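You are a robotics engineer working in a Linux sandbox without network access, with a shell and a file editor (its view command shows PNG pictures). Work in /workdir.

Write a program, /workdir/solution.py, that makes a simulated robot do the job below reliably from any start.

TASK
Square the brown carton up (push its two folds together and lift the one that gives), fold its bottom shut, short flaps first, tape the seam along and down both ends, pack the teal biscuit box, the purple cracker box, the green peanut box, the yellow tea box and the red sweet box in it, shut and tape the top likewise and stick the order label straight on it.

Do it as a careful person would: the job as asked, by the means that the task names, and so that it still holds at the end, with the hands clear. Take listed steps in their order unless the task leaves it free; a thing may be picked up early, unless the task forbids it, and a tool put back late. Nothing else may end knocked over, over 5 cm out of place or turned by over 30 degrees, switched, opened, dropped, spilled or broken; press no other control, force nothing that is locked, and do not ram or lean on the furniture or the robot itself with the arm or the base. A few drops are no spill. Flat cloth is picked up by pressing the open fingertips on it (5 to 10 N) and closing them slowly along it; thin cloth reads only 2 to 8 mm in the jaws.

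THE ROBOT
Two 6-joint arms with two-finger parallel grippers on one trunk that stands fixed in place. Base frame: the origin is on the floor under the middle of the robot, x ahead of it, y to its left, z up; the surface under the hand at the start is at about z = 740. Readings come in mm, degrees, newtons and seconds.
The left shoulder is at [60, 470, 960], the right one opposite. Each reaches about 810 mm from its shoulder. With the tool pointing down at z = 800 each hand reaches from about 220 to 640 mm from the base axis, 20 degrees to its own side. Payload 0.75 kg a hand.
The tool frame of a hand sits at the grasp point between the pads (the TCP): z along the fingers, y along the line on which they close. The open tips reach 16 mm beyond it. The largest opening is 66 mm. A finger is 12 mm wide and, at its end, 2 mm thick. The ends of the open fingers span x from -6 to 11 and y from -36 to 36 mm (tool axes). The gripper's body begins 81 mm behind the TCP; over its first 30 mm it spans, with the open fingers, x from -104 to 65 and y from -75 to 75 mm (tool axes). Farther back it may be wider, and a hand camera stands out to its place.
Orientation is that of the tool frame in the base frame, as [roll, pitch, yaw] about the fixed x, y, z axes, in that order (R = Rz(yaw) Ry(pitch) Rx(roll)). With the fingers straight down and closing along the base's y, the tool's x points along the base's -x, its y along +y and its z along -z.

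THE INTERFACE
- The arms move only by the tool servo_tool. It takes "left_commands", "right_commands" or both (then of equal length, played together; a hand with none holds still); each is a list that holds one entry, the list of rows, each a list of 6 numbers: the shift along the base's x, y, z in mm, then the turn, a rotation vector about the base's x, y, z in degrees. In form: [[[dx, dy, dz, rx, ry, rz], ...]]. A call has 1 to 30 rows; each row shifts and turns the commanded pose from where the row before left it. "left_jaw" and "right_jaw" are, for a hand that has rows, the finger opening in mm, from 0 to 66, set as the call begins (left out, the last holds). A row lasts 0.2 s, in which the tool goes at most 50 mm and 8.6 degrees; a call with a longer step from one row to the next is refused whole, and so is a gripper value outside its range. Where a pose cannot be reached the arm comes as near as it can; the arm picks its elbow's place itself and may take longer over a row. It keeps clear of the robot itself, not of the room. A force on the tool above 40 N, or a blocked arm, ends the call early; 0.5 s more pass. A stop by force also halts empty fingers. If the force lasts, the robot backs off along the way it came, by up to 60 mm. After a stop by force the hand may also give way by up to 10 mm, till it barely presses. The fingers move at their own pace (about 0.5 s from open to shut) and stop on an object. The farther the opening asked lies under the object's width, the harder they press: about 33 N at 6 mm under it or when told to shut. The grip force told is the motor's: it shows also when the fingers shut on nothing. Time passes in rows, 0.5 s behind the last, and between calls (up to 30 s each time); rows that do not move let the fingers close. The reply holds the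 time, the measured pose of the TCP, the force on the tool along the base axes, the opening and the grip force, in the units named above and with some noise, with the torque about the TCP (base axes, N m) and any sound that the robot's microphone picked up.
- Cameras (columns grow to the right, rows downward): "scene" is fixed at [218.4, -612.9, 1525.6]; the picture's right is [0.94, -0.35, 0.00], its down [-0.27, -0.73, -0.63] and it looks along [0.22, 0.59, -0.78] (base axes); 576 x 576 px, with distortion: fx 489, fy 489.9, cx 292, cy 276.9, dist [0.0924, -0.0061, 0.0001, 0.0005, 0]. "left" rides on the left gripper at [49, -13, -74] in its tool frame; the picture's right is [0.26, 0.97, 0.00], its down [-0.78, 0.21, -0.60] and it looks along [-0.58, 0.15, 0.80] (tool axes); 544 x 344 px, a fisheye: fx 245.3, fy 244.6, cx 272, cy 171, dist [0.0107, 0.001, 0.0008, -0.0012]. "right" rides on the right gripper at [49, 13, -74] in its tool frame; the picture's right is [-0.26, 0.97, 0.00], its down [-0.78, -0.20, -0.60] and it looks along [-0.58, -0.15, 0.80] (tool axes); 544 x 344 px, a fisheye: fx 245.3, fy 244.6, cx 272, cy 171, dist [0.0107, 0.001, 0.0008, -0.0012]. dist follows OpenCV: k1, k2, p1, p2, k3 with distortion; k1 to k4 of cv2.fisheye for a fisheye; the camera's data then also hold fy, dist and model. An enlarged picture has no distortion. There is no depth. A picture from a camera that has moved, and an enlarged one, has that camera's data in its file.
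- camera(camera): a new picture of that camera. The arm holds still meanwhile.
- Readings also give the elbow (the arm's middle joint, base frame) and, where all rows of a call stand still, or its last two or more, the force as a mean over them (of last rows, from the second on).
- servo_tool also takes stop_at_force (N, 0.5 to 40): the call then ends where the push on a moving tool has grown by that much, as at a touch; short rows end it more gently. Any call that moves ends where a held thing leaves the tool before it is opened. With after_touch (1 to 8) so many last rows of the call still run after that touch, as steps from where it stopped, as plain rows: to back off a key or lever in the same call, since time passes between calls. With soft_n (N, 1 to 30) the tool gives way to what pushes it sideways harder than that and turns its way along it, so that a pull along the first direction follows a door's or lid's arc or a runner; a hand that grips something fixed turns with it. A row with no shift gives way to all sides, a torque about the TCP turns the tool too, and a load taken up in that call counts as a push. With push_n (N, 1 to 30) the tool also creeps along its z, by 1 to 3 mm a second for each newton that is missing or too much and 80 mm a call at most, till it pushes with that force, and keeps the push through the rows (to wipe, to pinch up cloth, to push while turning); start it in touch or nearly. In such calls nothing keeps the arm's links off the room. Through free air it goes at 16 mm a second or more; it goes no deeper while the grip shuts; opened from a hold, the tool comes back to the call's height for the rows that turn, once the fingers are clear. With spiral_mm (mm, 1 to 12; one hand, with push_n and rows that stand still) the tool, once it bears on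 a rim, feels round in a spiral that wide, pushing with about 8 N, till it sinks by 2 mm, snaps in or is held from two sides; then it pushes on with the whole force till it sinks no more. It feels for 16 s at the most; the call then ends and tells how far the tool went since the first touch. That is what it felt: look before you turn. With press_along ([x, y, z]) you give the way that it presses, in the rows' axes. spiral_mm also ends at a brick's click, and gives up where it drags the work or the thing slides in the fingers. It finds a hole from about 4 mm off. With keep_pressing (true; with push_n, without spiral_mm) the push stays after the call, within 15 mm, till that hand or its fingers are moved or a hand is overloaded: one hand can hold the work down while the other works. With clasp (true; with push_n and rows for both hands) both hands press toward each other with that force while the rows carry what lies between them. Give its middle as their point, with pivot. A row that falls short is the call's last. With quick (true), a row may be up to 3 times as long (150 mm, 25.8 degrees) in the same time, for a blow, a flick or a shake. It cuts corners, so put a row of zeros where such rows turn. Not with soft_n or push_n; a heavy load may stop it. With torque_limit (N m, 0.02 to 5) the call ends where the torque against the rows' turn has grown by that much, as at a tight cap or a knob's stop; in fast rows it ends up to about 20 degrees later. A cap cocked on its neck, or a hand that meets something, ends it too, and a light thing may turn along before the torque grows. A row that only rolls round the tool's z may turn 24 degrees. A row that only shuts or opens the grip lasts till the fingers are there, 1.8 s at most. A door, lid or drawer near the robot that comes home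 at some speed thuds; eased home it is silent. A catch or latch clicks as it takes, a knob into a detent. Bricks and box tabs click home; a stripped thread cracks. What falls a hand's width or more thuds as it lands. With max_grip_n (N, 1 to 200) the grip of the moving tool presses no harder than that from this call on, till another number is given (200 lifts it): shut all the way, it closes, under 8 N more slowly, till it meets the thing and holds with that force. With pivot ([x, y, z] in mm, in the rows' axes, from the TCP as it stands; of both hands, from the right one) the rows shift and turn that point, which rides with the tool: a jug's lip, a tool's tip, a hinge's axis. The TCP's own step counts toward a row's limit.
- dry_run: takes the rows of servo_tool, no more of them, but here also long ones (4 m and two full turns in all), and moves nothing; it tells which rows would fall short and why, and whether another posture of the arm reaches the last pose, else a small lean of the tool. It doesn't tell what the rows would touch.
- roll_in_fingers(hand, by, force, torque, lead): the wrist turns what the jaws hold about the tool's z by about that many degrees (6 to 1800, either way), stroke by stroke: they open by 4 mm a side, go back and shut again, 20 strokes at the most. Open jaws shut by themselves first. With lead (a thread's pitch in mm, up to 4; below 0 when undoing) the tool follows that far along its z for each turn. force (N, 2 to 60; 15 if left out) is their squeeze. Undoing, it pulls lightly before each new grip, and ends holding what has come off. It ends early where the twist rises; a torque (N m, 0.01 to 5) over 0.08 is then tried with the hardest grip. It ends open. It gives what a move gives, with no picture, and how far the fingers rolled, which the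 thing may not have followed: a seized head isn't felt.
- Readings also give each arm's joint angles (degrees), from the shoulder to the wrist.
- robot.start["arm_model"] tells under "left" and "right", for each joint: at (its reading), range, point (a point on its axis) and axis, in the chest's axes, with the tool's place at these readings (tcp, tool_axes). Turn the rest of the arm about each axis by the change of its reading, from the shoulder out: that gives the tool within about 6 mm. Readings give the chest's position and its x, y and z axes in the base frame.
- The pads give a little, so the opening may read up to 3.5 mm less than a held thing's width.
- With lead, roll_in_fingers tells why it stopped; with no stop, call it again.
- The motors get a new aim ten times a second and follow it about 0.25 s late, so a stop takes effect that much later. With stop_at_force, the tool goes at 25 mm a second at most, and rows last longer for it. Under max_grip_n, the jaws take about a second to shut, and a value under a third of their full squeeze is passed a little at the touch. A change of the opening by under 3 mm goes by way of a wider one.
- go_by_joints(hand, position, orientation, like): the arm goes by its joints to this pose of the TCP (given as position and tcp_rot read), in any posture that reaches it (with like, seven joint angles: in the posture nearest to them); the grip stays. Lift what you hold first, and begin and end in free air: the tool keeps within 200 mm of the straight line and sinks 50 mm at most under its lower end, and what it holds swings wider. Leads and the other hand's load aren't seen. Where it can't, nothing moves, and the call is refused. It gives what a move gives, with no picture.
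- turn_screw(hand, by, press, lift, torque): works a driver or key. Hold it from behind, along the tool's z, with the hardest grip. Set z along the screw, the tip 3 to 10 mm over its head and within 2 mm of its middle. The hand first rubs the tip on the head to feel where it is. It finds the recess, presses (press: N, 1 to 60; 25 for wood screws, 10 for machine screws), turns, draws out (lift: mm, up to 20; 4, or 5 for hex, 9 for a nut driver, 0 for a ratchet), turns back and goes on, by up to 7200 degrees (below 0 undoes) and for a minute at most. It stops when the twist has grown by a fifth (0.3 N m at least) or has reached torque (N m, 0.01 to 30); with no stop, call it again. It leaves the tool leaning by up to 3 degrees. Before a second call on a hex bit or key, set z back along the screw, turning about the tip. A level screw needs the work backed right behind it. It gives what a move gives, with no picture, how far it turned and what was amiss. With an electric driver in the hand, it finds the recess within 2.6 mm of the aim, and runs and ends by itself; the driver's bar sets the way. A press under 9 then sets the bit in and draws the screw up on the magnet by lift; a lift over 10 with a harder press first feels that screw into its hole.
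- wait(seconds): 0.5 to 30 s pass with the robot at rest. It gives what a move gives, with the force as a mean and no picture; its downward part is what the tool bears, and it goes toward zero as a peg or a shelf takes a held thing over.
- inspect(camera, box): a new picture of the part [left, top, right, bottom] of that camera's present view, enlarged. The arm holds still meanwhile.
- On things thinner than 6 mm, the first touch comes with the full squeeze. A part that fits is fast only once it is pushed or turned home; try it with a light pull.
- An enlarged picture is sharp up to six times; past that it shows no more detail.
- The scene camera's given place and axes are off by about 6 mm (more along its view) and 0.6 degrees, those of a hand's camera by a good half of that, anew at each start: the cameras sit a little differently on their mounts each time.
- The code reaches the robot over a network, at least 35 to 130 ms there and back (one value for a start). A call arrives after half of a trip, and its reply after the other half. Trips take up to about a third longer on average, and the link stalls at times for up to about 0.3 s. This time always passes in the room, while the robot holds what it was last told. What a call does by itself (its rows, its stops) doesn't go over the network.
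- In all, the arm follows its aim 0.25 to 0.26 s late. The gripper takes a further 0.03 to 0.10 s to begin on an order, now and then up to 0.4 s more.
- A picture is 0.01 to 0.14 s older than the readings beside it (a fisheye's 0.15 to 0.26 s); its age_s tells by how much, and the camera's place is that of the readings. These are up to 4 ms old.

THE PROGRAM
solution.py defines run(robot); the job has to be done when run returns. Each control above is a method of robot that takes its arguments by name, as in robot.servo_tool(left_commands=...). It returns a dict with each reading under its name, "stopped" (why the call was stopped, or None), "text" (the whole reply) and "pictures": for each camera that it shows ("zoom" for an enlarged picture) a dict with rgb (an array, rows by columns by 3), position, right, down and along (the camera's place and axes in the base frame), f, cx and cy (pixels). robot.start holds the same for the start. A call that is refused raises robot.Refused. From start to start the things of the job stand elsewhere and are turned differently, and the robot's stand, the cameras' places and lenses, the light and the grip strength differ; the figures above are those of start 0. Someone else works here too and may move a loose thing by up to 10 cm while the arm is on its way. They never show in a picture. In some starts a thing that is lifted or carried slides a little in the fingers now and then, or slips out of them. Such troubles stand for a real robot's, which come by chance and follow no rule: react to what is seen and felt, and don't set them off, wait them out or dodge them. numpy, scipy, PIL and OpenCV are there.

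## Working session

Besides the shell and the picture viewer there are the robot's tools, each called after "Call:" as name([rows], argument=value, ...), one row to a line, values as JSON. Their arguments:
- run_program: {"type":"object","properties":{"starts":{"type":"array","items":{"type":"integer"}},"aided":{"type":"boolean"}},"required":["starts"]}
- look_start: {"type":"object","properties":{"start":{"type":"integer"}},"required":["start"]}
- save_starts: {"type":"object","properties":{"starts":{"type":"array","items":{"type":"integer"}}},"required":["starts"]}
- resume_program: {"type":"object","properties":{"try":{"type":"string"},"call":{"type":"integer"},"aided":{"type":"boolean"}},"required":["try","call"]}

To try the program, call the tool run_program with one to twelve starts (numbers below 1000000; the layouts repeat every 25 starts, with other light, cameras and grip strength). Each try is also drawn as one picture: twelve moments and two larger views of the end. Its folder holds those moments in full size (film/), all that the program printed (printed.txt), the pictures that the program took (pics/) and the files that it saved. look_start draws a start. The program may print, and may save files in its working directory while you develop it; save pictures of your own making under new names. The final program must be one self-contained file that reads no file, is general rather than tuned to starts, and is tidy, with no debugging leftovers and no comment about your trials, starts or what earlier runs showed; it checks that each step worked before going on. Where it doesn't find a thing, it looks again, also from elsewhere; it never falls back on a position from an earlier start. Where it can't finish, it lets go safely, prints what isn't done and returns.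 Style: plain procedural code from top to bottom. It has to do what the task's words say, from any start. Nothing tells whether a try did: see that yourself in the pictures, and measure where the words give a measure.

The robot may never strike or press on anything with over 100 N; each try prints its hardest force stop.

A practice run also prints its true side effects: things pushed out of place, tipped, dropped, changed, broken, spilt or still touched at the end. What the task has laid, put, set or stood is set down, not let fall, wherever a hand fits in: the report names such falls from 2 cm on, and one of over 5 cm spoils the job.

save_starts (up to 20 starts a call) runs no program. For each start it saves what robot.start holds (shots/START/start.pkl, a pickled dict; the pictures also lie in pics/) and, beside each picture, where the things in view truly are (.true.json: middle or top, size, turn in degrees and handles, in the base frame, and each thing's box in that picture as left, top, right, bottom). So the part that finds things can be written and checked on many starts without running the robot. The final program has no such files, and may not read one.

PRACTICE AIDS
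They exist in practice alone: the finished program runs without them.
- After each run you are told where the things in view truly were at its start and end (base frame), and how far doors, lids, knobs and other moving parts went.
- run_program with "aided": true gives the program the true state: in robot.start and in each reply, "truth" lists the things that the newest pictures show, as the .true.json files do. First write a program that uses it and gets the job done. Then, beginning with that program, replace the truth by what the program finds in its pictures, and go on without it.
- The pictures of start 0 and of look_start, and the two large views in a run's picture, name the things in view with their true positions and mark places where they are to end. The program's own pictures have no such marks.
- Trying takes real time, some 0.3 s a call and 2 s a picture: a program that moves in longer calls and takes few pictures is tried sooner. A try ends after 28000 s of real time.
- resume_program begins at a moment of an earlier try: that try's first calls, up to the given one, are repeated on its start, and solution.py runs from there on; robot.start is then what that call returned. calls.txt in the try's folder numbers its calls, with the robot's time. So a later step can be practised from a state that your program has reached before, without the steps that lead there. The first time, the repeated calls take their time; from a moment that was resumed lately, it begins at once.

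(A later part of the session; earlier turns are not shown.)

```bash
cd /workdir && cat src/15_room.py src/20_calib.py
```

```text
# ---------------------------------------------------------------- keeping clear of things

def block(T, size):
    return SimpleNamespace(pose=T, half=vec(*size) / 2)


def between(low, high):
    return block(pose((vec(*low) + high) / 2), vec(*high) - low)


def placed(T, blocks):
    return [block(T @ b.pose, 2 * b.half) for b in blocks]


def surface(blocks, step=17):
    """Points all over the blocks."""
    points = [np.zeros((0, 3))]
    for b in blocks:
        grid = np.array(list(itertools.product(*(np.linspace(-1, 1, math.ceil(2 * h / step) + 1) for h in b.half))))
        points.append(apply(b.pose, grid[(np.abs(grid) == 1).any(1)] * b.half))
    return np.vstack(points)


def furniture():
    poster = pose((810, 0, 850), frame((-0.87, 0, 0.49), (0, 1, 0)))
    return {"table": [between((255, -1500, TABLE - 100), (1000, 1500, TABLE))],
            "bench": [between((-300, -900, 0), (172, 900, 832))],
            "poster": placed(poster, [between((-130, -1500, -100), (260, 1500, 0))])}


def hand_blocks(arm):
    """The gripper's body with both cameras and the wrist, in the tool frame."""
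    return [between((-23, -75, -99), (19, 75, -75)), between((-40, -22, -135), (28, 22, -95)),
            block(pose((-90, 0, -116), ry(24)), (48, 50, 26)), between((-70, -12, -135), (-40, 12, -112)),
            block(pose((40, 13 * MIRROR[arm], -83)), (46, 22, 20)), between((-34, -34, -222), (34, 34, -135))]


@functools.cache
def hand_points(arm, jaw):
    fingers = [(x, side * (jaw / 2 + y), 16 - back) for back in range(0, 90, 8) for side in (-1, 1)
               for x in (-3 - min(0.38 * back, 26), 8 + min(0.27 * back, 18))
               for y in (0.07 * back, 2 + min(0.42 * back, 22))]
    return np.vstack([fingers, surface(hand_blocks(arm))])


def arm_blocks(arm, q, jaw):
    """The whole arm with its load, in the base frame."""
    T, joints, axes = chain(arm, q)
    links = [block(pose((a + b) / 2, frame(b - a, axes[1])), (width, width, norm(b - a) + 40))
             for a, b, width in ((joints[1], joints[2], 90), (joints[2], joints[3], 60))]
    fingers = [between((-6 - x, -jaw / 2 - y, z - 30), (10 + x, jaw / 2 + y, z))
               for x, y, z in ((6, 10, 16), (16, 20, -14), (20, 24, -44))]
    return links + placed(T, hand_blocks(arm) + fingers + S.load[arm].blocks)


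def stacked(blocks):
    poses = np.array([b.pose for b in blocks])
    return poses[:, :3, :3], np.einsum("bji,bj->bi", poses[:, :3, :3], poses[:, :3, 3]), np.array([b.half for b in blocks])


def obstacles(arm, ignore=()):
    other = ARMS[arm == "left"]
    room = {**S.room, other: arm_blocks(other, S.q[other], opening(other))}
    return stacked([b for name, blocks in room.items() if name not in ignore for b in blocks])


def distances(points, stack):
    """For each of the stacked blocks the distance of the nearest point; negative inside."""
    axes, centres, half = stack
    out = np.abs(points @ axes - centres[:, None]) - half[:, None]
    return (norm(np.maximum(out, 0)) + np.minimum(out.max(-1), 0)).min(1)


def free_round(name, blocks):
    """How far a thing would be from the others if it took up these blocks."""
    others = [b for thing, parts in S.room.items() if thing not in (name, "table") for b in parts]
    return distances(surface(blocks, 25), stacked(others)).min()


def clearance(arm, q, stack, jaw, load=EMPTY):
    T, joints, _ = chain(arm, q)
    points = apply(T, np.vstack([hand_points(arm, round(jaw)), load.points]))
    near = distances(points[::12], stack) < 110
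    hand = distances(points, [part[near] for part in stack]).min(initial=60)
    return min(hand, distances(np.linspace(joints[2], joints[3], 8), stack).min() - 32)


def follow(arm, q, way):
    """The joint angles along straight lines through the poses, or None where the arm cannot do that smoothly."""
    path = [q]
    for start, end in zip(way, way[1:]):
        step = difference(start, end)
        count = math.ceil(max(norm(step[:3]) / 25, norm(step[3:]) / 8, 1))
        for t in np.arange(1, count + 1) / count:
            path.append(nearest(arm, stepped(start, step * t), path[-1]))
            if path[-1] is None or np.abs(path[-1] - path[-2]).max() > 30:
                return None
    return path


def ease(path):
    """How far, in degrees, a path keeps from the joints' limits, the straight elbow and the straight wrist."""
    path = np.array(path)
    return min(margin(path), path[:, 2].min() - ELBOW_OFFSET - 12, 2 * np.abs(path[:, 4]).min() - 10)


def choose(arm, options, jaw, ignore=(), load=EMPTY, least=3):
    """The best of several options, each with a way of poses and a cost; None if the arm can follow none of them.

    The option is given its first and last joint angles and a score.
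    """
    stack, paths, best = obstacles(arm, ignore), [], None
    for option in options:
        for q in solutions(arm, option.way[0]):
            path = follow(arm, q, option.way) if ease([q]) > 4 else None
            if path and ease(path) > 4:
                paths.append((min(ease(path), 14) - 0.02 * (abs(q[3]) + abs(q[5]) / 2) - option.cost, path, option))
    for merit, path, option in sorted(paths, key=lambda entry: -entry[0]):
        if best and merit + 16 <= best.score:
            break
        room = 16
        for q in path[::-1]:
            room = min(room, clearance(arm, q, stack, jaw, load)) if room >= least else room
        if room >= least and (not best or merit + room > best.score):
            best = SimpleNamespace(**vars(option), first=path[0], last=path[-1], score=merit + room)
    return best


def option(way, cost=0.0, **more):
    return SimpleNamespace(way=way, cost=cost, **more)


def route(arm, target, jaw):
    """Joint angles to go through on the way to the target: the shortest clear way over a few likely postures."""
    stack, load, start = obstacles(arm), S.load[arm], S.q[arm]
    ends = [(forward(arm, q)[:3, 3], clearance(arm, q, stack, jaw, load)) for q in (start, target)]

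    def clear(q):
        T = forward(arm, q)
        wanted = min(26, *(room - 3 + 0.12 * norm(T[:3, 3] - at) for at, room in ends))
        return seated(T, load) and clearance(arm, q, stack, jaw, load) > wanted

    def length(a, b):
        return max(norm(forward(arm, a)[:3, 3] - forward(arm, b)[:3, 3]), 3.5 * np.abs(a - b).max())

    nodes, random = [start, target], np.random.default_rng(0)
    for q in (start, target):
        T = forward(arm, q)
        ways_out = [UP * 40, UP * 90, UP * 170, UP * 260, -T[:3, 2] * 50, UP * 80 - T[:3, 2] * 100]
        nodes += [nearest(arm, shifted(T, out), q) for out in ways_out]
    for _ in range(70):
        nodes.append(start + (target - start) * random.random() + random.normal((0, -20, 0, 0, 0, 0), (22, 20, 22, 30, 30, 30)))
    nodes = nodes[:2] + [q for q in nodes[2:] + [PARK] if q is not None and margin(q) > 4 and clear(q)]
    costs = np.array([[length(a, b) + 40 for b in nodes] for a in nodes])
    proven = set()
    while True:
        before = dijkstra(costs, indices=1, return_predecessors=True)[1]
        if before[0] < 0:
            raise Trouble(f"the {arm} arm finds no clear way")
        path = [0]
        while path[-1] != 1:
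            path.append(before[path[-1]])
        for i, j in zip(path, path[1:]):
            steps = np.linspace(nodes[i], nodes[j], math.ceil(costs[i, j] / 18) + 1)[1:-1]
            if (i, j) not in proven and not all(map(clear, random.permutation(steps))):
                costs[i, j] = costs[j, i] = np.inf
                break
            proven.add((i, j))
        else:
            return [nodes[i] for i in path[1:]]


def run_way(arm, path, jaw=None, **options):
    """Like go, for a way on which nothing should stop the hand."""
    reason = go(arm, path, jaw, **options)
    if reason:
        raise Trouble(f"the {arm} arm was stopped: {reason}")


def both(left, right, **options):
    reason = move(left, right, **options)
    if reason:
        raise Trouble(f"the arms were stopped: {reason}")


def travel(arm, target, jaw=None, speed=38):
    """Takes the arm through free air to these joint angles."""
    run_way(arm, route(arm, target, max(opening(arm), jaw or 0)), jaw, speed=speed, turn=speed / 5)


def park(*arms):
    for arm in arms:
        if np.abs(S.q[arm] - PARK).max() > 1:
            travel(arm, PARK)


def withdraw(*arms):
    """After a mishap the hands stop pressing, rise clear of what they touch, and park."""
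    for arm in arms:
        if np.abs(S.q[arm] - PARK).max() > 1:
            here = where(arm)
            ways = [[here, shifted(here, UP * up - here[:3, 2] * back)] for up, back in ((50, 10), (30, 40), (0, 50), (20, 0))]
            paths = filter(None, (follow(arm, S.q[arm], way) for way in ways))
            go(arm, next((path for path in paths if margin(path) > 0), [S.q[arm]]), speed=12)
    park(*arms)


def approach(arm, options, jaw, what, ignore=(), least=3):
    """Takes the arm to the beginning of the best option and returns that."""
    best = choose(arm, options, jaw, ignore, S.load[arm], least)
    if not best:
        raise Trouble(f"the {arm} hand cannot get at {what}")
    travel(arm, best.first, None if S.load[arm].blocks else jaw)
    return best


def load_of(blocks, weight, centre, contact=FINGERTIP, seat=0):
    """What a hand carries, in its tool frame. With seat (1 or -1) its weight has to turn it that way round y."""
    return SimpleNamespace(blocks=blocks, points=surface(blocks, 22), weight=weight, centre=centre, contact=contact, seat=seat)


def seated(T, load):
    return load.seat * np.cross(T[:3, :3] @ load.centre, -UP * load.weight) @ T[:3, 1] > -90


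# ---------------------------------------------------------------- cameras and their calibration

SURVEY = np.array([[29, 32, 60, 0, 86, 91], [79, 9, 124, -77, 73, 161], [56, -9, 141, -53, 79, 38],
                   [67, -4, 126, -80, 66, -12], [27, 29, 72, 32, 82, -8], [10, 37, 66, 59, 88, -140],
                   [-19, -21, 148, 75, 54, -38]], float)
TEXTURED_PLANES = ((pose((0, 0, 770)), (250, 760, -700, 420)),
                   (pose((810, 0, 850), frame((-0.87, 0, 0.49), (0, 1, 0))), (-130, 160, -900, 400)))
OPEN_FINGERS = ([(0, 116), (55, 124), (196, 94), (198, 132), (144, 242), (114, 320), (130, 344), (0, 344)],
                [(349, 132), (332, 160), (351, 260), (356, 344), (544, 344), (534, 236), (505, 216), (470, 214)])


def true_camera(view, offset, mount, scene_error):
    if view.camera == "scene":
        return stepped(view.given, scene_error)
    arm = view.camera
    local = inverse(forward(arm, view.q)) @ view.given
    return forward(arm, view.q + offset[arm]) @ stepped(local, mount[arm])


def as_view(camera, picture):
    u, _, vt = np.linalg.svd(np.column_stack([picture[k] for k in ("right", "down", "along")]))
    view = SimpleNamespace(camera=camera, rgb=np.ascontiguousarray(picture["rgb"]),
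                           given=pose(picture["position"], u @ vt), model=picture.get("model"),
                           dist=picture.get("dist"), centre=vec(picture["cx"], picture["cy"]),
                           focal=vec(picture["f"], picture.get("fy", picture["f"])),
                           q=None if camera == "scene" else read_joints(camera))
    view.pose = true_camera(view, S.offset, S.mount, S.scene_error)
    view.free = np.ones(view.rgb.shape[:2], np.uint8)
    if view.model == "fisheye":
        free = cv2.circle(0 * view.free, (272, 171), 266, 1, -1)
        cv2.fillPoly(free, [np.array(finger) for finger in OPEN_FINGERS], 0)
        view.free = free if camera == "left" else free[:, ::-1].copy()
    return view


def look(camera):
    return as_view(camera, call("camera", camera=camera)["pictures"][camera])


def distortion(view, r):
    """The factor by which the lens stretches the radius r."""
    if not view.model:
        return 1 + 0 * r
    k = view.dist if view.model == "fisheye" else (view.dist[0], view.dist[1], view.dist[4], 0)
    r2 = r * r
    return 1 + r2 * (k[0] + r2 * (k[1] + r2 * (k[2] + r2 * k[3])))


def project(view, points):
    """Picture coordinates; pixel (0, 0) has its middle at (0, 0)."""
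    p = (np.asarray(points, float) - view.pose[:3, 3]) @ view.pose[:3, :3]
    across = np.hypot(p[..., 0], p[..., 1]) + 1e-9
    r = np.minimum(np.arctan2(across, p[..., 2]), 1.5)
    if view.model != "fisheye":
        r = np.tan(np.minimum(r, 1.1))
    return p[..., :2] * (r * distortion(view, r) / across)[..., None] * view.focal + view.centre - 0.5


def local_rays(view, pixels):
    p = (np.asarray(pixels, float) + 0.5 - view.centre) / view.focal
    seen = r = norm(p) + 1e-9
    for _ in range(6):
        r = seen / distortion(view, r)
    angle = r if view.model == "fisheye" else np.arctan(r)
    return np.concatenate([p * (np.sin(angle) / seen)[..., None], np.cos(angle)[..., None]], -1)


def rays(view, pixels):
    return local_rays(view, pixels) @ view.pose[:3, :3].T


def sample(image, pixels, smooth=cv2.INTER_LINEAR):
    """The image's values at these places; zero outside it."""
    flat = pixels.reshape(-1, 2).astype(np.float32)
    padded = np.vstack([flat, np.zeros((1024 - len(flat) % 1024, 2), np.float32)]).reshape(-1, 1024, 2)
    values = cv2.remap(image, padded, None, smooth).reshape(-1, *image.shape[2:])
    return values[:len(flat)].reshape(*pixels.shape[:-1], *image.shape[2:])


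def plane_features(view, plane, extent, step=1.2):
    """Keypoints of the picture as it would look from straight above the plane."""
    x, y = np.meshgrid(np.arange(extent[0], extent[1], step), np.arange(extent[3], extent[2], -step))
    points = apply(plane, np.dstack([x, y, 0 * x]))
    pixels = project(view, points)
    flat = sample(cv2.cvtColor(view.rgb, cv2.COLOR_RGB2GRAY), pixels, cv2.INTER_CUBIC)
    usable = sample(view.free, pixels, cv2.INTER_NEAREST) * (unit(view.pose[:3, 3] - points) @ plane[:3, 2] > 0.3)
    sift = cv2.SIFT_create(1200, contrastThreshold=0.02)
    keys, marks = sift.detectAndCompute(flat, cv2.erode(usable, np.ones((7, 7))))
    if marks is None:
        keys, marks = [], np.zeros((0, 128), np.float32)
    at = (np.array([k.pt for k in keys]).reshape(-1, 2) - 0.25) * step
    points = apply(plane, np.column_stack([extent[0] + at[:, 0], extent[3] - at[:, 1], 0 * at[:, 0]]))
    return SimpleNamespace(points=points, rays=local_rays(view, project(view, points)),
                           marks=np.sqrt(marks / marks.sum(1, keepdims=True)), turns=vec(*[k.angle for k in keys]))


def matched_points(views, features, strict):
    """Points seen in three or more views: for each sighting its view, its point's number, its ray and its place."""
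    first = np.cumsum([0] + [len(f.points) for f in features])
    links = [np.zeros((0, 2), int)]
    for (i, a), (j, b) in itertools.combinations(enumerate(features), 2):
        if min(len(a.points), len(b.points)) < 5:
            continue
        alike = a.marks @ b.marks.T
        alike[norm(a.points[:, None] - b.points) > (60 if strict else 130)] = 0
        alike[np.abs(wrap(a.turns[:, None] - b.turns)) > 25] = 0
        if strict:
            A, B = views[i].pose, views[j].pose
            planes = unit(np.cross(A[:3, 3] - B[:3, 3], a.rays @ A[:3, :3].T))
            alike[np.abs(planes @ B[:3, :3] @ b.rays.T) > 0.015] = 0
        partner, (second, best) = alike.argmax(1), np.partition(alike, -2, axis=1)[:, -2:].T
        good = (alike.argmax(0)[partner] == np.arange(len(partner))) & (1 - best < 0.5 * (1 - np.maximum(second, 0.8)))
        if good.sum() >= 4:
            links.append(np.column_stack([first[i] + np.flatnonzero(good), first[j] + partner[good]]))
    links = np.vstack(links)
    label = connected_components(coo_matrix((np.ones(len(links)), links.T), shape=(first[-1],) * 2), False)[1]
    kept = np.flatnonzero(np.bincount(label)[label] >= 3)
    return (np.searchsorted(first, kept, "right") - 1, label[kept],
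            np.vstack([f.rays for f in features])[kept], np.vstack([f.points for f in features])[kept])


def adjust(views, bundle, heights=None):
    """Fits joint offsets, camera mounts and points to the sightings. Returns the sightings' errors in pixels."""
    def cameras(x, among):
        return [true_camera(v, dict(zip(ARMS, (x[:6], x[6:12]))), dict(zip(ARMS, (x[12:18], x[18:24]))), x[24:])
                for v in among]

    spread = np.r_[[1, 1, 1, 3, 3, 3] * 2, [2.5, 2.5, 2.5, 0.3, 0.3, 0.3] * 2, [8, 8, 8, 0.6, 0.6, 0.6]] / 2
    x = np.concatenate([*S.offset.values(), *S.mount.values(), S.scene_error])
    view_of, point_of, points = bundle.view, bundle.point, bundle.points
    side = unit(np.cross(bundle.rays, (0, 1, 0)))
    sides = np.stack([side, np.cross(bundle.rays, side)], 1) * 245
    for n in range(18):
        poses = np.array(cameras(x, views))
        moves = np.array([[difference(a, b) * 100 for a, b in zip(poses, cameras(x + 0.01 * e, views))]
                          for e in np.eye(30)]).transpose(1, 2, 0)
        axes = np.einsum("nij,nkj->nki", poses[view_of, :3, :3], sides)
        line = points[point_of] - poses[view_of, :3, 3]
        miss = np.einsum("nki,ni->nk", axes, unit(line))
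        weight = (1 + (norm(miss) / max(0.7, 20 * 0.6 ** n)) ** 2) ** (-0.5 if n < 7 else -1)
        by_point = (axes - miss[..., None] * unit(line)[:, None]) * (weight / norm(line))[:, None, None]
        by_turn = np.radians(np.cross(axes, unit(line)[:, None])) * weight[:, None, None]
        by_x = np.concatenate([-by_point, by_turn], 2) @ moves[view_of]
        errors = miss * weight[:, None]
        own, mixed = np.tile(np.eye(3) * 1e-5, (len(points), 1, 1)), np.zeros((len(points), 3, 30))
        pull = np.zeros((len(points), 3))
        np.add.at(own, point_of, by_point.transpose(0, 2, 1) @ by_point)
        np.add.at(mixed, point_of, by_point.transpose(0, 2, 1) @ by_x)
        np.add.at(pull, point_of, np.einsum("nki,nk->ni", by_point, errors))
        if heights is not None:
            known = heights > 0
            own[known, 2, 2] += 0.5
            pull[known, 2] += 0.5 * (points[known, 2] - heights[known])
        own = np.linalg.inv(own)
        flat = by_x.reshape(-1, 30)
        normal = flat.T @ flat + np.diag(spread ** -2.0) - mixed.reshape(-1, 30).T @ (own @ mixed).reshape(-1, 30)
        slope = flat.T @ errors.ravel() + x / spread ** 2 - np.einsum("nij,ni->j", own @ mixed, pull)
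        step = -np.linalg.solve(normal, slope)
        x = x + step
        points -= np.einsum("nij,nj->ni", own, pull + mixed @ step)
    S.offset, S.mount, S.scene_error = dict(zip(ARMS, (x[:6], x[6:12]))), dict(zip(ARMS, (x[12:18], x[18:24]))), x[24:]
    for view, T in zip(views, cameras(x, views)):
        view.pose = T
    return norm(miss)


def calibrate(views):
    """Finds the joints' zero errors and the cameras' true places from what the views have in common."""
    features = [[plane_features(view, *plane) for view in views] for plane in TEXTURED_PLANES]
    for strict in (False, True):
        found = [matched_points(views, of_plane, strict) for of_plane in features]
        labels = np.concatenate([2 * f[1] + k for k, f in enumerate(found)])
        view_of, _, directions, places = (np.concatenate(part) for part in zip(*found))
        point_of = np.unique(labels, return_inverse=True)[1]
        if len(point_of) < 200:
            raise Trouble("the pictures have too little in common to calibrate the arms")
        points = np.array([np.median(places[point_of == k], 0) for k in range(point_of.max() + 1)])
        bundle = SimpleNamespace(view=view_of, point=point_of, rays=directions, points=points)
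        bundle.errors = adjust(views, bundle)
    return bundle


def survey(middle):
    """Pictures of the table, whose things lie round this y, from both hands in very different postures."""
    views, turn = [], vec(np.clip(-middle / 10, -5, 25), 0, 0, 0, 0, 0)
    for q in SURVEY:
        both(q + turn, q - turn, speed=45, turn=8, jaws=dict.fromkeys(ARMS, 66), hold=1)
        views += [look(arm) for arm in ARMS]
    both(PARK, PARK, speed=45, turn=8)
    return views + [S.scene]


def close_up(point, size):
    """An enlarged picture from the fixed camera of a place that is this wide."""
    half = min(size / 2 * S.scene.focal[0] / norm(point - S.scene.pose[:3, 3]), 287)
    u, v = np.clip(project(S.scene, point), half, 576 - half)
    box = [int(u - half), int(v - half), int(u + half), int(v + half)]
    return as_view("scene", call("inspect", camera="scene", box=box)["pictures"]["zoom"])


def views_of(point, size):
    """New pictures from those cameras that have the place in sight."""
    views = []
    for arm in ARMS:
        x, y, z = apply(inverse(where(arm)), point) - (49, 0, -74)
        if norm((x, y, z)) < 620 and unit((x, y, z)) @ (-0.58, -0.15 * MIRROR[arm], 0.8) > 0.55:
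            views.append(look(arm))
    return views + [close_up(point, size)]
```

```bash
cd /workdir && cat src/30_things.py src/40_square.py src/90_run.py exp/full.py
```

```text
# ---------------------------------------------------------------- the things
# A standing carton's frame lies on the table under its middle: u (x) along it to the left, v (y) towards the robot.

HALF_LONG, HALF_WIDE, HEIGHT, CARD, FLAP = 113.5, 78.5, 115, 3.5, 76
LEGS = 74  # how much higher it stands while it is bottom up, on its open top flaps
RIGHT_END, LEFT_END, NEAR, FAR = range(4)
SIDES = ((180, 111.75, 109, 144), (0, 111.75, 109, 144), (90, 76.75, 113, 214), (-90, 76.75, 113, 214))  # way out, reach, hinge height, width
BOXES = {"teal": vec(115, 50, 36), "purple": vec(110, 48, 40), "green": vec(90, 45, 34),
         "yellow": vec(80, 52, 42), "red": vec(70, 40, 26)}
LABEL, LABEL_HEIGHT = vec(114, 76), 815
ROLL, ROLLER, ROLLER_RADIUS, GUN_HEIGHT = vec(35.5, 8.5, 0), vec(141.5, -50.5, 0), 12, 769
GUN = [block(pose(ROLL - UP * 2, rz(a)), (106, 42, 54)) for a in (0, 45, 90, 135)] + [
    between((-154, -28, -15), (-33, -7, 15)), between((129, -62, -29), (153, -24, 29)), between((60, -55, -29), (135, -20, 25))]


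def on_table(x, y, turn, height=0):
    return pose((x, y, TABLE + height), rz(turn))


def turn_of(T):
    return heading(T[:3, 0])


def standing(W, legs, flaps=(0, 0, 0, 0)):
    return SimpleNamespace(pose=W, legs=legs, flaps=list(flaps))


def flap_frame(carton, side, angle):
    """On the middle of a flap's hinge: x out of its outer face, z towards its free edge."""
    way_out, reach, height, _ = SIDES[side]
    return carton.pose @ pose(UP * (carton.legs + height), rz(way_out)) @ pose((reach, 0, 0), ry(-angle))


def carton_blocks(carton):
    blocks = [block(carton.pose @ pose(UP * (carton.legs + CARD)), (2 * HALF_LONG, 2 * HALF_WIDE, 2 * CARD))]
    for side, angle in enumerate(carton.flaps):
        height, width = carton.legs + SIDES[side][2], SIDES[side][3]
        blocks.append(block(flap_frame(carton, side, 0) @ pose(-UP * height / 2), (CARD, width + 13, height)))
        blocks.append(block(flap_frame(carton, side, angle) @ pose(UP * FLAP / 2), (CARD, width, FLAP)))
    return blocks


def note_carton(carton):
    S.carton, S.room["carton"] = carton, carton_blocks(carton)
    return carton


def note_box(name, T):
    S.boxes[name], S.room[name] = T, [block(T, BOXES[name])]
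    return T


def note_gun(G):
    S.gun, S.room["gun"] = G, placed(G, GUN)
    return G


def note_neighbours(G):
    """The things of another job stand to the right of the gun: a low tray in front, taller parts behind it."""
    y = G[1, 3]
    S.room["neighbours"] = [between((200, -1200, 700), (900, y - 90, 792)), between((480, -1200, 700), (900, y - 108, 862))]


def note_label(L):
    """The label's frame has x along it, away from the end that overhangs the feeder."""
    S.label, S.room["feeder"] = L, placed(L, [between((-36, -58, -75), (88, 58, 0)), between((-57, -38, -2), (0, 38, 0))])
    return L


def tube_walls(tube):
    """The four walls of the lying carton, flaps included: each with x along the tube and z outwards."""
    rise = vec(0, -cos(tube.angle), sin(tube.angle)) * 150
    corners = [vec(0, 110, CARD), vec(0, -110, CARD), vec(0, -110, CARD) + rise, vec(0, 110, CARD) + rise]
    return [(tube.pose @ pose((a + b) / 2, frame(np.cross((1, 0, 0), b - a), b - a)), norm(b - a))
            for a, b in zip(corners, corners[1:] + corners[:1])]


def note_tube(tube):
    S.tube = tube
    S.room["carton"] = [block(T @ pose(UP * CARD / 2), (HEIGHT + 2 * LEGS, width, CARD)) for T, width in tube_walls(tube)]
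    return tube


# ---------------------------------------------------------------- squaring the carton up
# A lying carton's frame is on the table under its lowest wall, with x towards its top end and y towards the left fold.
# Its angle is that of the short walls: 2 when flat, 90 when square. Flat, it gives only if the fingertips' edges
# bear on the folds right between the two layers of card; pressed higher or lower, it lifts as a whole.

TIP_CORNERS = np.array([(x, y, 16) for x in (-3, 8) for y in (-2, 2)], float)
FINGER_SIDE = vec(-5.4, 0, 9.8)
OPENING = ((2, 12), (7, 17), (14, 20), (24, 18), (32, 11), (40, 7), (50, 5), (60, 4), (70, 4), (82, 3))  # angle, squeeze
LANDING_GAP, OVERFOLDING = 7, (88, 100, 112, 124, 135, 142)


def shoved(angle, give):
    """How far the carton has gone to the right by this angle. At first the right hand shoves it up to the left one."""
    return give * np.interp(angle, (40, 82), (0, 1)) - LANDING_GAP


def opening_angles(tube):
    return [tube.angle] + [angle for angle, _ in OPENING if angle > tube.angle + 3]


@functools.cache
def leaning_away(angle, towards, least, roll):
    """The left hand's steepest orientation in which its body clears the wall at this angle."""
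    for tilt in range(least, 50, 3):
        R = aim(towards, tilt, roll)
        body = apply(tip(vec(0, 0, 0), R), surface(hand_blocks("left")))
        if (body[body[:, 2] < 160 * sin(angle)] @ vec(0, sin(angle), cos(angle))).min(initial=0) > -4:
            break
    return R


def left_fold_way(tube, give, along, towards, tilt, roll):
    """The closed fingertips stand against the left fold and lean away from the wall as it rises."""
    def at(angle, gap=0.0):
        R = leaning_away(min(round(angle, -1) + 10, 85), towards, tilt, roll)
        corners, height = TIP_CORNERS @ R.T, np.interp(angle, (40, 50, 82), (0, 4, 10) if give else (0, 0, 0))
        fold = 110 + CARD * sin(angle) - height * cos(angle) - shoved(angle, give)
        return tube.pose @ pose(vec(along, fold + gap, height) - (0, corners[:, 1].min(), corners[:, 2].min()), R)

    landing = at(tube.angle)
    return [shifted(landing, UP * 70), landing, *map(at, opening_angles(tube)), shifted(at(82, 30), UP * 70)]


def right_fold_way(tube, give, along, towards, first_tilt, last_tilt):
    """The side of the closed fingers takes the right fold up, leans over it, and presses it on past square and back."""
    def at(angle, gap=0.0):
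        tilt = np.interp(angle, (24, 45, 62, 82, 112, 135), (first_tilt, 2, -16, -25, -27, last_tilt))
        R = ry(-np.interp(angle, (100, 135), (0, 20))) @ aim(np.interp(angle, (24, 100), (towards, 85)), tilt)
        height = 2 * CARD + 150 * sin(angle) - np.interp(tube.angle, (4, 10), (0, 5))
        return tube.pose @ tip(vec(along, -110 - 150 * cos(angle) - shoved(angle, give) - gap, height), R, FINGER_SIDE)

    landing = at(tube.angle, 2 * LANDING_GAP + 1)
    past = map(at, opening_angles(tube) + [*OVERFOLDING, 120, 100, 85])
    return [shifted(landing, UP * 70), landing, *past, shifted(at(85, 40), UP * 50)]


def right_fold_options(tube):
    options = []
    for give, along, towards, first, last in itertools.product((0, 50, 100, 150), (-10, -36, 25), (85, 72), (23, 17), (-27, -12)):
        cost = give / 12 + abs(along + 15) / 10 + (85 - towards) / 8 + (23 - first) / 4 + (last + 27) / 3
        options.append(option(right_fold_way(tube, give, along, towards, first, last), cost, give=give, along=along))
    return options


def left_fold_options(tube, give, middle):
    options = []
    for along, towards, roll in itertools.product((42, 20, -2, -24, -44), (-100, -86, -72, -60), (0, 180)):
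        cost = abs(along - middle - 15) / 10 + ((towards + 86) / 11) ** 2 + roll / 120
        options.append(option(left_fold_way(tube, give, along, towards, 22 if roll else 25, roll), cost))
    return options


def squaring_score(tube):
    right = choose("right", right_fold_options(tube), 0, ["carton", "table", "left"], least=2)
    left = right and choose("left", left_fold_options(tube, right.give, right.along), 0, ["carton", "table", "right"], least=2)
    return min(left.score, right.score) if left else -math.inf


def dragging_options(tube, place):
    """The right hand's spread fingertips press on the flat carton and take it along."""
    options = []
    for across, towards, tilt in itertools.product((-80, -130), (0, 30, 60), (15, 30)):
        press = tip(vec(0, across, 12), aim(towards, tilt))
        way = [shifted(tube.pose @ press, UP * 50), tube.pose @ press, place @ press, shifted(place @ press, UP * 50)]
        options.append(option(way, tilt / 10 - across / 25))
    return options


def make_room_at_folds(tube):
    """Draws the flat carton to a place where both hands get at its folds."""
    if squaring_score(tube) > 8:
        return tube
    places = []
    for x, y, turn in itertools.product((0, -35, -70), (0, -15, 15, -30, 30, 55), (0, -8, 8)):
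        step = vec(x, y, 0, 0, 0, turn)
        swept = [placed(stepped(tube.pose, step * t), [between((-132, -260, 0), (132, 110, 12))])[0] for t in (0.5, 1)]
        moved = SimpleNamespace(pose=stepped(tube.pose, step), angle=tube.angle)
        if free_round("carton", swept) > 9 and apply(moved.pose, (0, -75, 0))[0] > 335:
            places.append((norm(step[:3]) / 20 + abs(turn) / 6, moved))
    best, best_score = tube, -math.inf
    for cost, moved in sorted(places, key=lambda entry: entry[0]):
        if best_score < 12 - cost and (score := min(squaring_score(moved), 14) - cost) > best_score:
            best, best_score = moved, score
    if np.allclose(best.pose, tube.pose):
        return tube
    above, start, end, away = approach("right", dragging_options(tube, best.pose), 60, "the flat carton", ["carton"]).way
    run_way("right", [shifted(start, UP * 10), pressing(start, -UP * 7)], speed=12, hold=1)
    pull = unit(end[:3, 3] - start[:3, 3] + 1e-6) * 3
    run_way("right", [pressing(end, pull - UP * 7), end, away], speed=9, turn=3)
    note_tube(best)
    park("right")
    return find_tube()


def touch_down(targets):
    """Lowers the fingertips till something holds them up. Tells for each hand how far above its target that is."""
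    above = dict.fromkeys(targets, 2.5)
    for k in range(5):
        before = above
        both(*(pressing(shifted(targets[arm], UP * (before[arm] - 2.5)), -UP * 3) if arm in targets else None for arm in ARMS), speed=6, hold=1)
        above = {arm: where(arm)[2, 3] - targets[arm][2, 3] for arm in targets}
        if k and all(before[arm] - above[arm] < 1 for arm in targets):
            break
    return above


def most_force(arm, direction):
    """The force that the soft arm can bring up without its command running too far ahead."""
    rest, pushing = (servo_pose(arm, S.q[arm], direction * newtons, 0, 0) for newtons in (0, 10))
    return 10 * 47 / norm((pushing - rest)[:3, 3])


def finger_distance():
    return norm(apply(where("left"), FINGERTIP) - apply(where("right"), FINGER_SIDE))


def square_up():
    """Squeezes the two folds and lifts the right one. The card springs back, so it is folded past square and held."""
    tube = make_room_at_folds(S.tube) if S.tube.angle < 15 else S.tube
    best = approach("right", right_fold_options(tube), 0, "the right fold", ["carton", "table"], least=-3)
    left = approach("left", left_fold_options(tube, best.give, best.along), 0, "the left fold", ["carton", "table"], least=-3).way
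    right, across, angles, flat = best.way, tube.pose[:3, 1], opening_angles(tube), tube.angle < 5
    both(shifted(left[1], UP * 18), shifted(right[1], UP * 18), speed=20)
    settle(*ARMS)
    on_table = shifted(right[1], UP * (TABLE - apply(right[1], TIP_CORNERS)[:, 2].min()))
    above = touch_down({"left": left[1], **({"right": on_table} if flat else {})})
    mark(f"landed {above}")
    if max(above.values()) > 6:
        raise Trouble("a fingertip did not come down beside the fold")
    left = [shifted(T, UP * above["left"]) for T in left]
    right = [shifted(T, UP * (above["right"] + S.fold_height) * flat) for T in right] if flat else right
    both(pressing(left[1], -UP * 5), [shifted(right[1], UP), shifted(right[1], across * 3)], speed=5)
    settle("right", within=0.7)
    run_way("right", pressing(right[2], across * 5), speed=5, hold=2)
    mark("shoved")
    left, right = ([shifted(T, (where(arm) - way[2])[:3, 3] * (1, 1, 0)) for T in way] for arm, way in zip(ARMS, (left, right)))
    line = unit((apply(left[2], FINGERTIP) - apply(right[2], FINGER_SIDE)) * (1, 1, 0))
    squeezes = np.minimum(np.interp(angles, *zip(*OPENING)), most_force("right", line))
    for k, (angle, f) in enumerate(zip(angles, squeezes)):
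        down = 3 + 0.4 * f if angle < 45 or not best.give else 0
        both(pressing(left[2 + k], -line * min(0.7 * f + 1, most_force("left", line)) - UP * down),
             pressing(right[2 + k], line * f - UP * (2 if angle < 5 else max(0, angle - 24) * f / 40)), speed=7, turn=4, hold=k == 0)
        mark(f"opening {angle} {f:.0f} {finger_distance():.1f}")
        if k == 0:
            closed = finger_distance()
        if flat and angle <= 24 and finger_distance() < 355:
            S.fold_height -= 1.4
            raise Trouble("a fingertip slid over the fold")
        if flat and angle == 24 and finger_distance() > closed - 4:
            S.fold_height += 1
            both(pressing(left[2], -line * 4 - UP * 5), pressing(right[2], line * 5), speed=12)
            raise Trouble("the carton lifted without opening")
    square, *past, back1, back2, back3, away = right[2 + len(angles):]
    run_way("right", pressing(square, across * 3 - UP * 14), speed=8, hold=1)
    mark("pressed")
    run_way("left", left[-1], speed=20)
    S.room["carton"] = placed(tube.pose, [between((-132, -114 - best.give, 0), (132, 120 - best.give, 157))])
    park("left")
    for T in past:
        run_way("right", pressing(T, across - UP * 10), speed=10, turn=3)
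        mark("past")
    call("wait", seconds=8)
    run_way("right", [back1, back2, back3, away], speed=12)
    mark("squared")
    note_tube(SimpleNamespace(pose=tube.pose @ pose((0, LANDING_GAP - best.give, 0)), angle=88))
    park("right")


# ---------------------------------------------------------------- standing it bottom up

HALF_TUBE = HEIGHT / 2 + LEGS
TUBE = 2 * vec(HALF_TUBE, HALF_LONG, HALF_WIDE)


def flap_grasp(oblique, pitch):
    """The fingers above and below the upper bottom flap, relative to the tube's middle."""
    return about((-108, 0, 76.75), ry(pitch)) @ pose((-108, -15, 76.75), frame((cos(oblique), sin(oblique), 0), (0, 0, -1)))


def standing_options(tube, place):
    """Lifted, the tube comes into line with the fingers. It may land leaning, to rock upright between the loosened fingers."""
    def held_at(angle, share, above, pull):
        K = stepped(tube.pose, difference(tube.pose, place @ pose(R=rz(-90))) * share) @ pose((-HALF_WIDE * share, 0, above))
        K = K @ pose(R=ry(angle)) @ pose((-HALF_TUBE * share, 0, HALF_WIDE))
        return shifted(K, (-pull * sin(180 * share), 0, HALF_TUBE * (1 - share) * sin(angle)))

    options = []
    for oblique, pitch, pull, lean in itertools.product((0, 20, 35), (15, 25), (0, 40), (0, 9, 18)):
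        grasp, inline = tube.pose @ pose(UP * HALF_WIDE) @ flap_grasp(oblique, pitch), flap_grasp(oblique, -3)
        swing = [held_at((90 - lean) * t, t, above, pull) @ flap_grasp(oblique, np.interp(t, (0, 0.45), (pitch, -3)))
                 for t, above in ((0, 22), (0.22, 24), (0.45, 24), (0.67, 24), (0.84, 24), (1, 18), (1, 0))]
        upright = pose((held_at(90, 1, 0, 0) @ inline)[:3, 3], swing[-1][:3, :3])
        room = free_round("carton", [block(T @ inverse(inline), TUBE) for T in swing[2:]])
        if room > 3:
            cost = abs(oblique - 20) / 8 + (pitch - 15) / 3 + pull / 20 + lean / 4 + max(0, 20 - room)
            options.append(option([grasp @ pose((0, 0, -60)), grasp, *swing, upright, upright @ pose((0, 0, -62))], cost, to_tool=inverse(inline)))
    return options


def stand_up(place):
    best = approach("right", standing_options(find_tube(), place), 50, "the bottom flap", ["carton"])
    before, grasp, *swing, down, upright, away = best.way
    settle("right", within=3)
    run_way("right", grasp, speed=18)
    run_way("right", grasp, 0, hold=3)
    mark("pinched")
    S.load["right"] = load_of([block(best.to_tool, TUBE)], 1.5, best.to_tool[:3, 3])
    run_way("right", swing, speed=13, turn=5)
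    settle("right", within=3)
    mark("swung")
    run_way("right", down, speed=6, hold=1)
    mark("down")
    S.load["right"] = EMPTY
    run_way("right", [down, down, upright], 26, speed=7)
    run_way("right", upright, 54, hold=1)
    mark("upright")
    run_way("right", away, speed=15)
    note_carton(standing(place, LEGS))


# ---------------------------------------------------------------- the job

def erect():
    S.fold_height = 0
    for _ in range(8):
        if find_tube().angle > 72:
            break
        try:
            square_up()
        except Trouble as trouble:
            print("trying again:", trouble)
            withdraw(*ARMS)
    stand_up(standing_place(S.tube))
    park("right")


def close_and_tape():
    make_room_for(closing_tasks, CLOSING_TURNS)
    for side in (RIGHT_END, LEFT_END) * 3:
        if find_carton().flaps[side] < 80:
            fold_short_flap(side)
    make_room_for(taping_tasks, CLOSING_TURNS)
    fold_long_flap(NEAR)
    fold_long_flap(FAR)
    hold_flaps()
    fetch_gun()
    tape_seam()
    put_gun_back()
    park(*ARMS)


def pack():
    turn_over(packing_place(find_carton()))
    park(*ARMS)
    for plan in PACKING:
        pack_box(*plan)
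    park(*ARMS)


def label():
    make_room_for(labelling_tasks, SQUARE_TURNS + (110, 120))
    stick_label(fetch_label())
    park(*ARMS)


def run(robot):
    take_over(robot)
    both(PARK, PARK)
    S.scene = look("scene")
    find_everything()
    erect()
    close_and_tape()
    pack()
    close_and_tape()
    label()
import traceback, time
ALL = {}
OUT = open('/tmp/mock_marks.txt' if 'G' in globals() or __import__('os').getcwd() == '/tmp' else 'marks.txt', 'w')
_print = print
def print(*a, **k): _print(*a, **k, file=OUT, flush=True)
_note = note
def note(r):
    _note(r); ALL.update(TRUTH)
def which_start():
    D = pickle.load(open('/workdir/dev/layouts.pkl', 'rb'))
    if MOCK[0]: return int(sys.argv[1]) % 25
    return min(D, key=lambda n: sum(norm(D[n]['boxes'][k.split()[0]][:3, 3] - t['centre']) for k, t in ALL.items() if k.endswith('box')))
def find_everything():
    n = which_start(); layout_room(n); S.layout = n
    if MOCK[0]: return
    views = survey(S.label[1, 3] + 145); b = calibrate(views)
    _print('layout', n, 'inliers', np.bincount(b.view[b.errors < 1.2]))
    print(*S.offset.values(), *S.mount.values(), S.scene_error)
    S.scene = look('scene')
    for k in BOXES: find_box(k)
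    find_label(); S.gun_home = find_gun(); note_neighbours(S.gun)
_find_box, _find_gun, _find_label, _find_tube, _find_carton = find_box, find_gun, find_label, find_tube, find_carton
def tagged(tag):
    if not MOCK[0]: LOG[-1][3]['tag'] = tag
def find_box(name):
    if not MOCK[0]: views_of(S.boxes[name][:3, 3], 260); tagged(name)
    return _find_box(name)
def find_gun():
    if not MOCK[0]: views_of(S.gun[:3, 3], 400); tagged('gun')
    return _find_gun()
def find_label():
    if not MOCK[0]: views_of(S.label[:3, 3], 240); tagged('label')
    return _find_label()
def find_tube():
    if not MOCK[0]: views_of(apply(S.tube.pose, (0, -60, 40)), 540); tagged('tube')
    t = _find_tube(); print('tube', t.pose[:2, 3], round(turn_of(t.pose)), t.angle); return t
def find_carton():
    if not MOCK[0]: views_of(apply(S.carton.pose, (0, 0, S.carton.legs + 80)), 440); tagged('carton')
    return _find_carton()
def cb(tag):
    if any(k.endswith('wall') for k in TRUTH) and 'carton' not in vars(S): t = true_tube(); print('     wall', round(t.angle), t.pose[:2, 3], round(turn_of(t.pose)))
    if tag in ('released',): bshow()
MARK.append(cb)
def logged(name):
    f = globals()[name]
    def g(*a, **k):
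        print(f'== {name} {[x for x in a if isinstance(x, (str, int))]} call {len(LOG)} t {S.reading["time_s"]}')
        STAGE[0] = name
        r = f(*a, **k)
        if name.endswith('place'): print('   ->', r[:2, 3], round(turn_of(r)))
        return r
    globals()[name] = g
STAGE, GIVE = [''], [0]
_lfo = left_fold_options
def left_fold_options(tube, give, middle): GIVE[0] = give; return _lfo(tube, give, middle)
for name in ('square_up make_room_at_folds stand_up best_place fold_short_flap fold_long_flap hold_flaps fetch_gun tape_seam put_gun_back turn_over slide_carton '
             'pack_box pick_box put_box drag_nearer fetch_label stick_label').split(): logged(name)
def guarded(f, *a):
    try: f(*a); _print('done', S.reading['time_s'], 'cpu', round(time.process_time()))
    except Exception as e:
        traceback.print_exc(file=OUT); _print('FAILED in', STAGE[0], 'call', len(LOG), 't', S.reading['time_s'], repr(e))
    if not MOCK[0]: close_up(apply(S.carton.pose if 'carton' in vars(S) else S.tube.pose, (0, 0, 90)), 480)
_run = run
def run(robot):
    if not MOCK[0]: note(robot.start)
    guarded(_run, robot)
```

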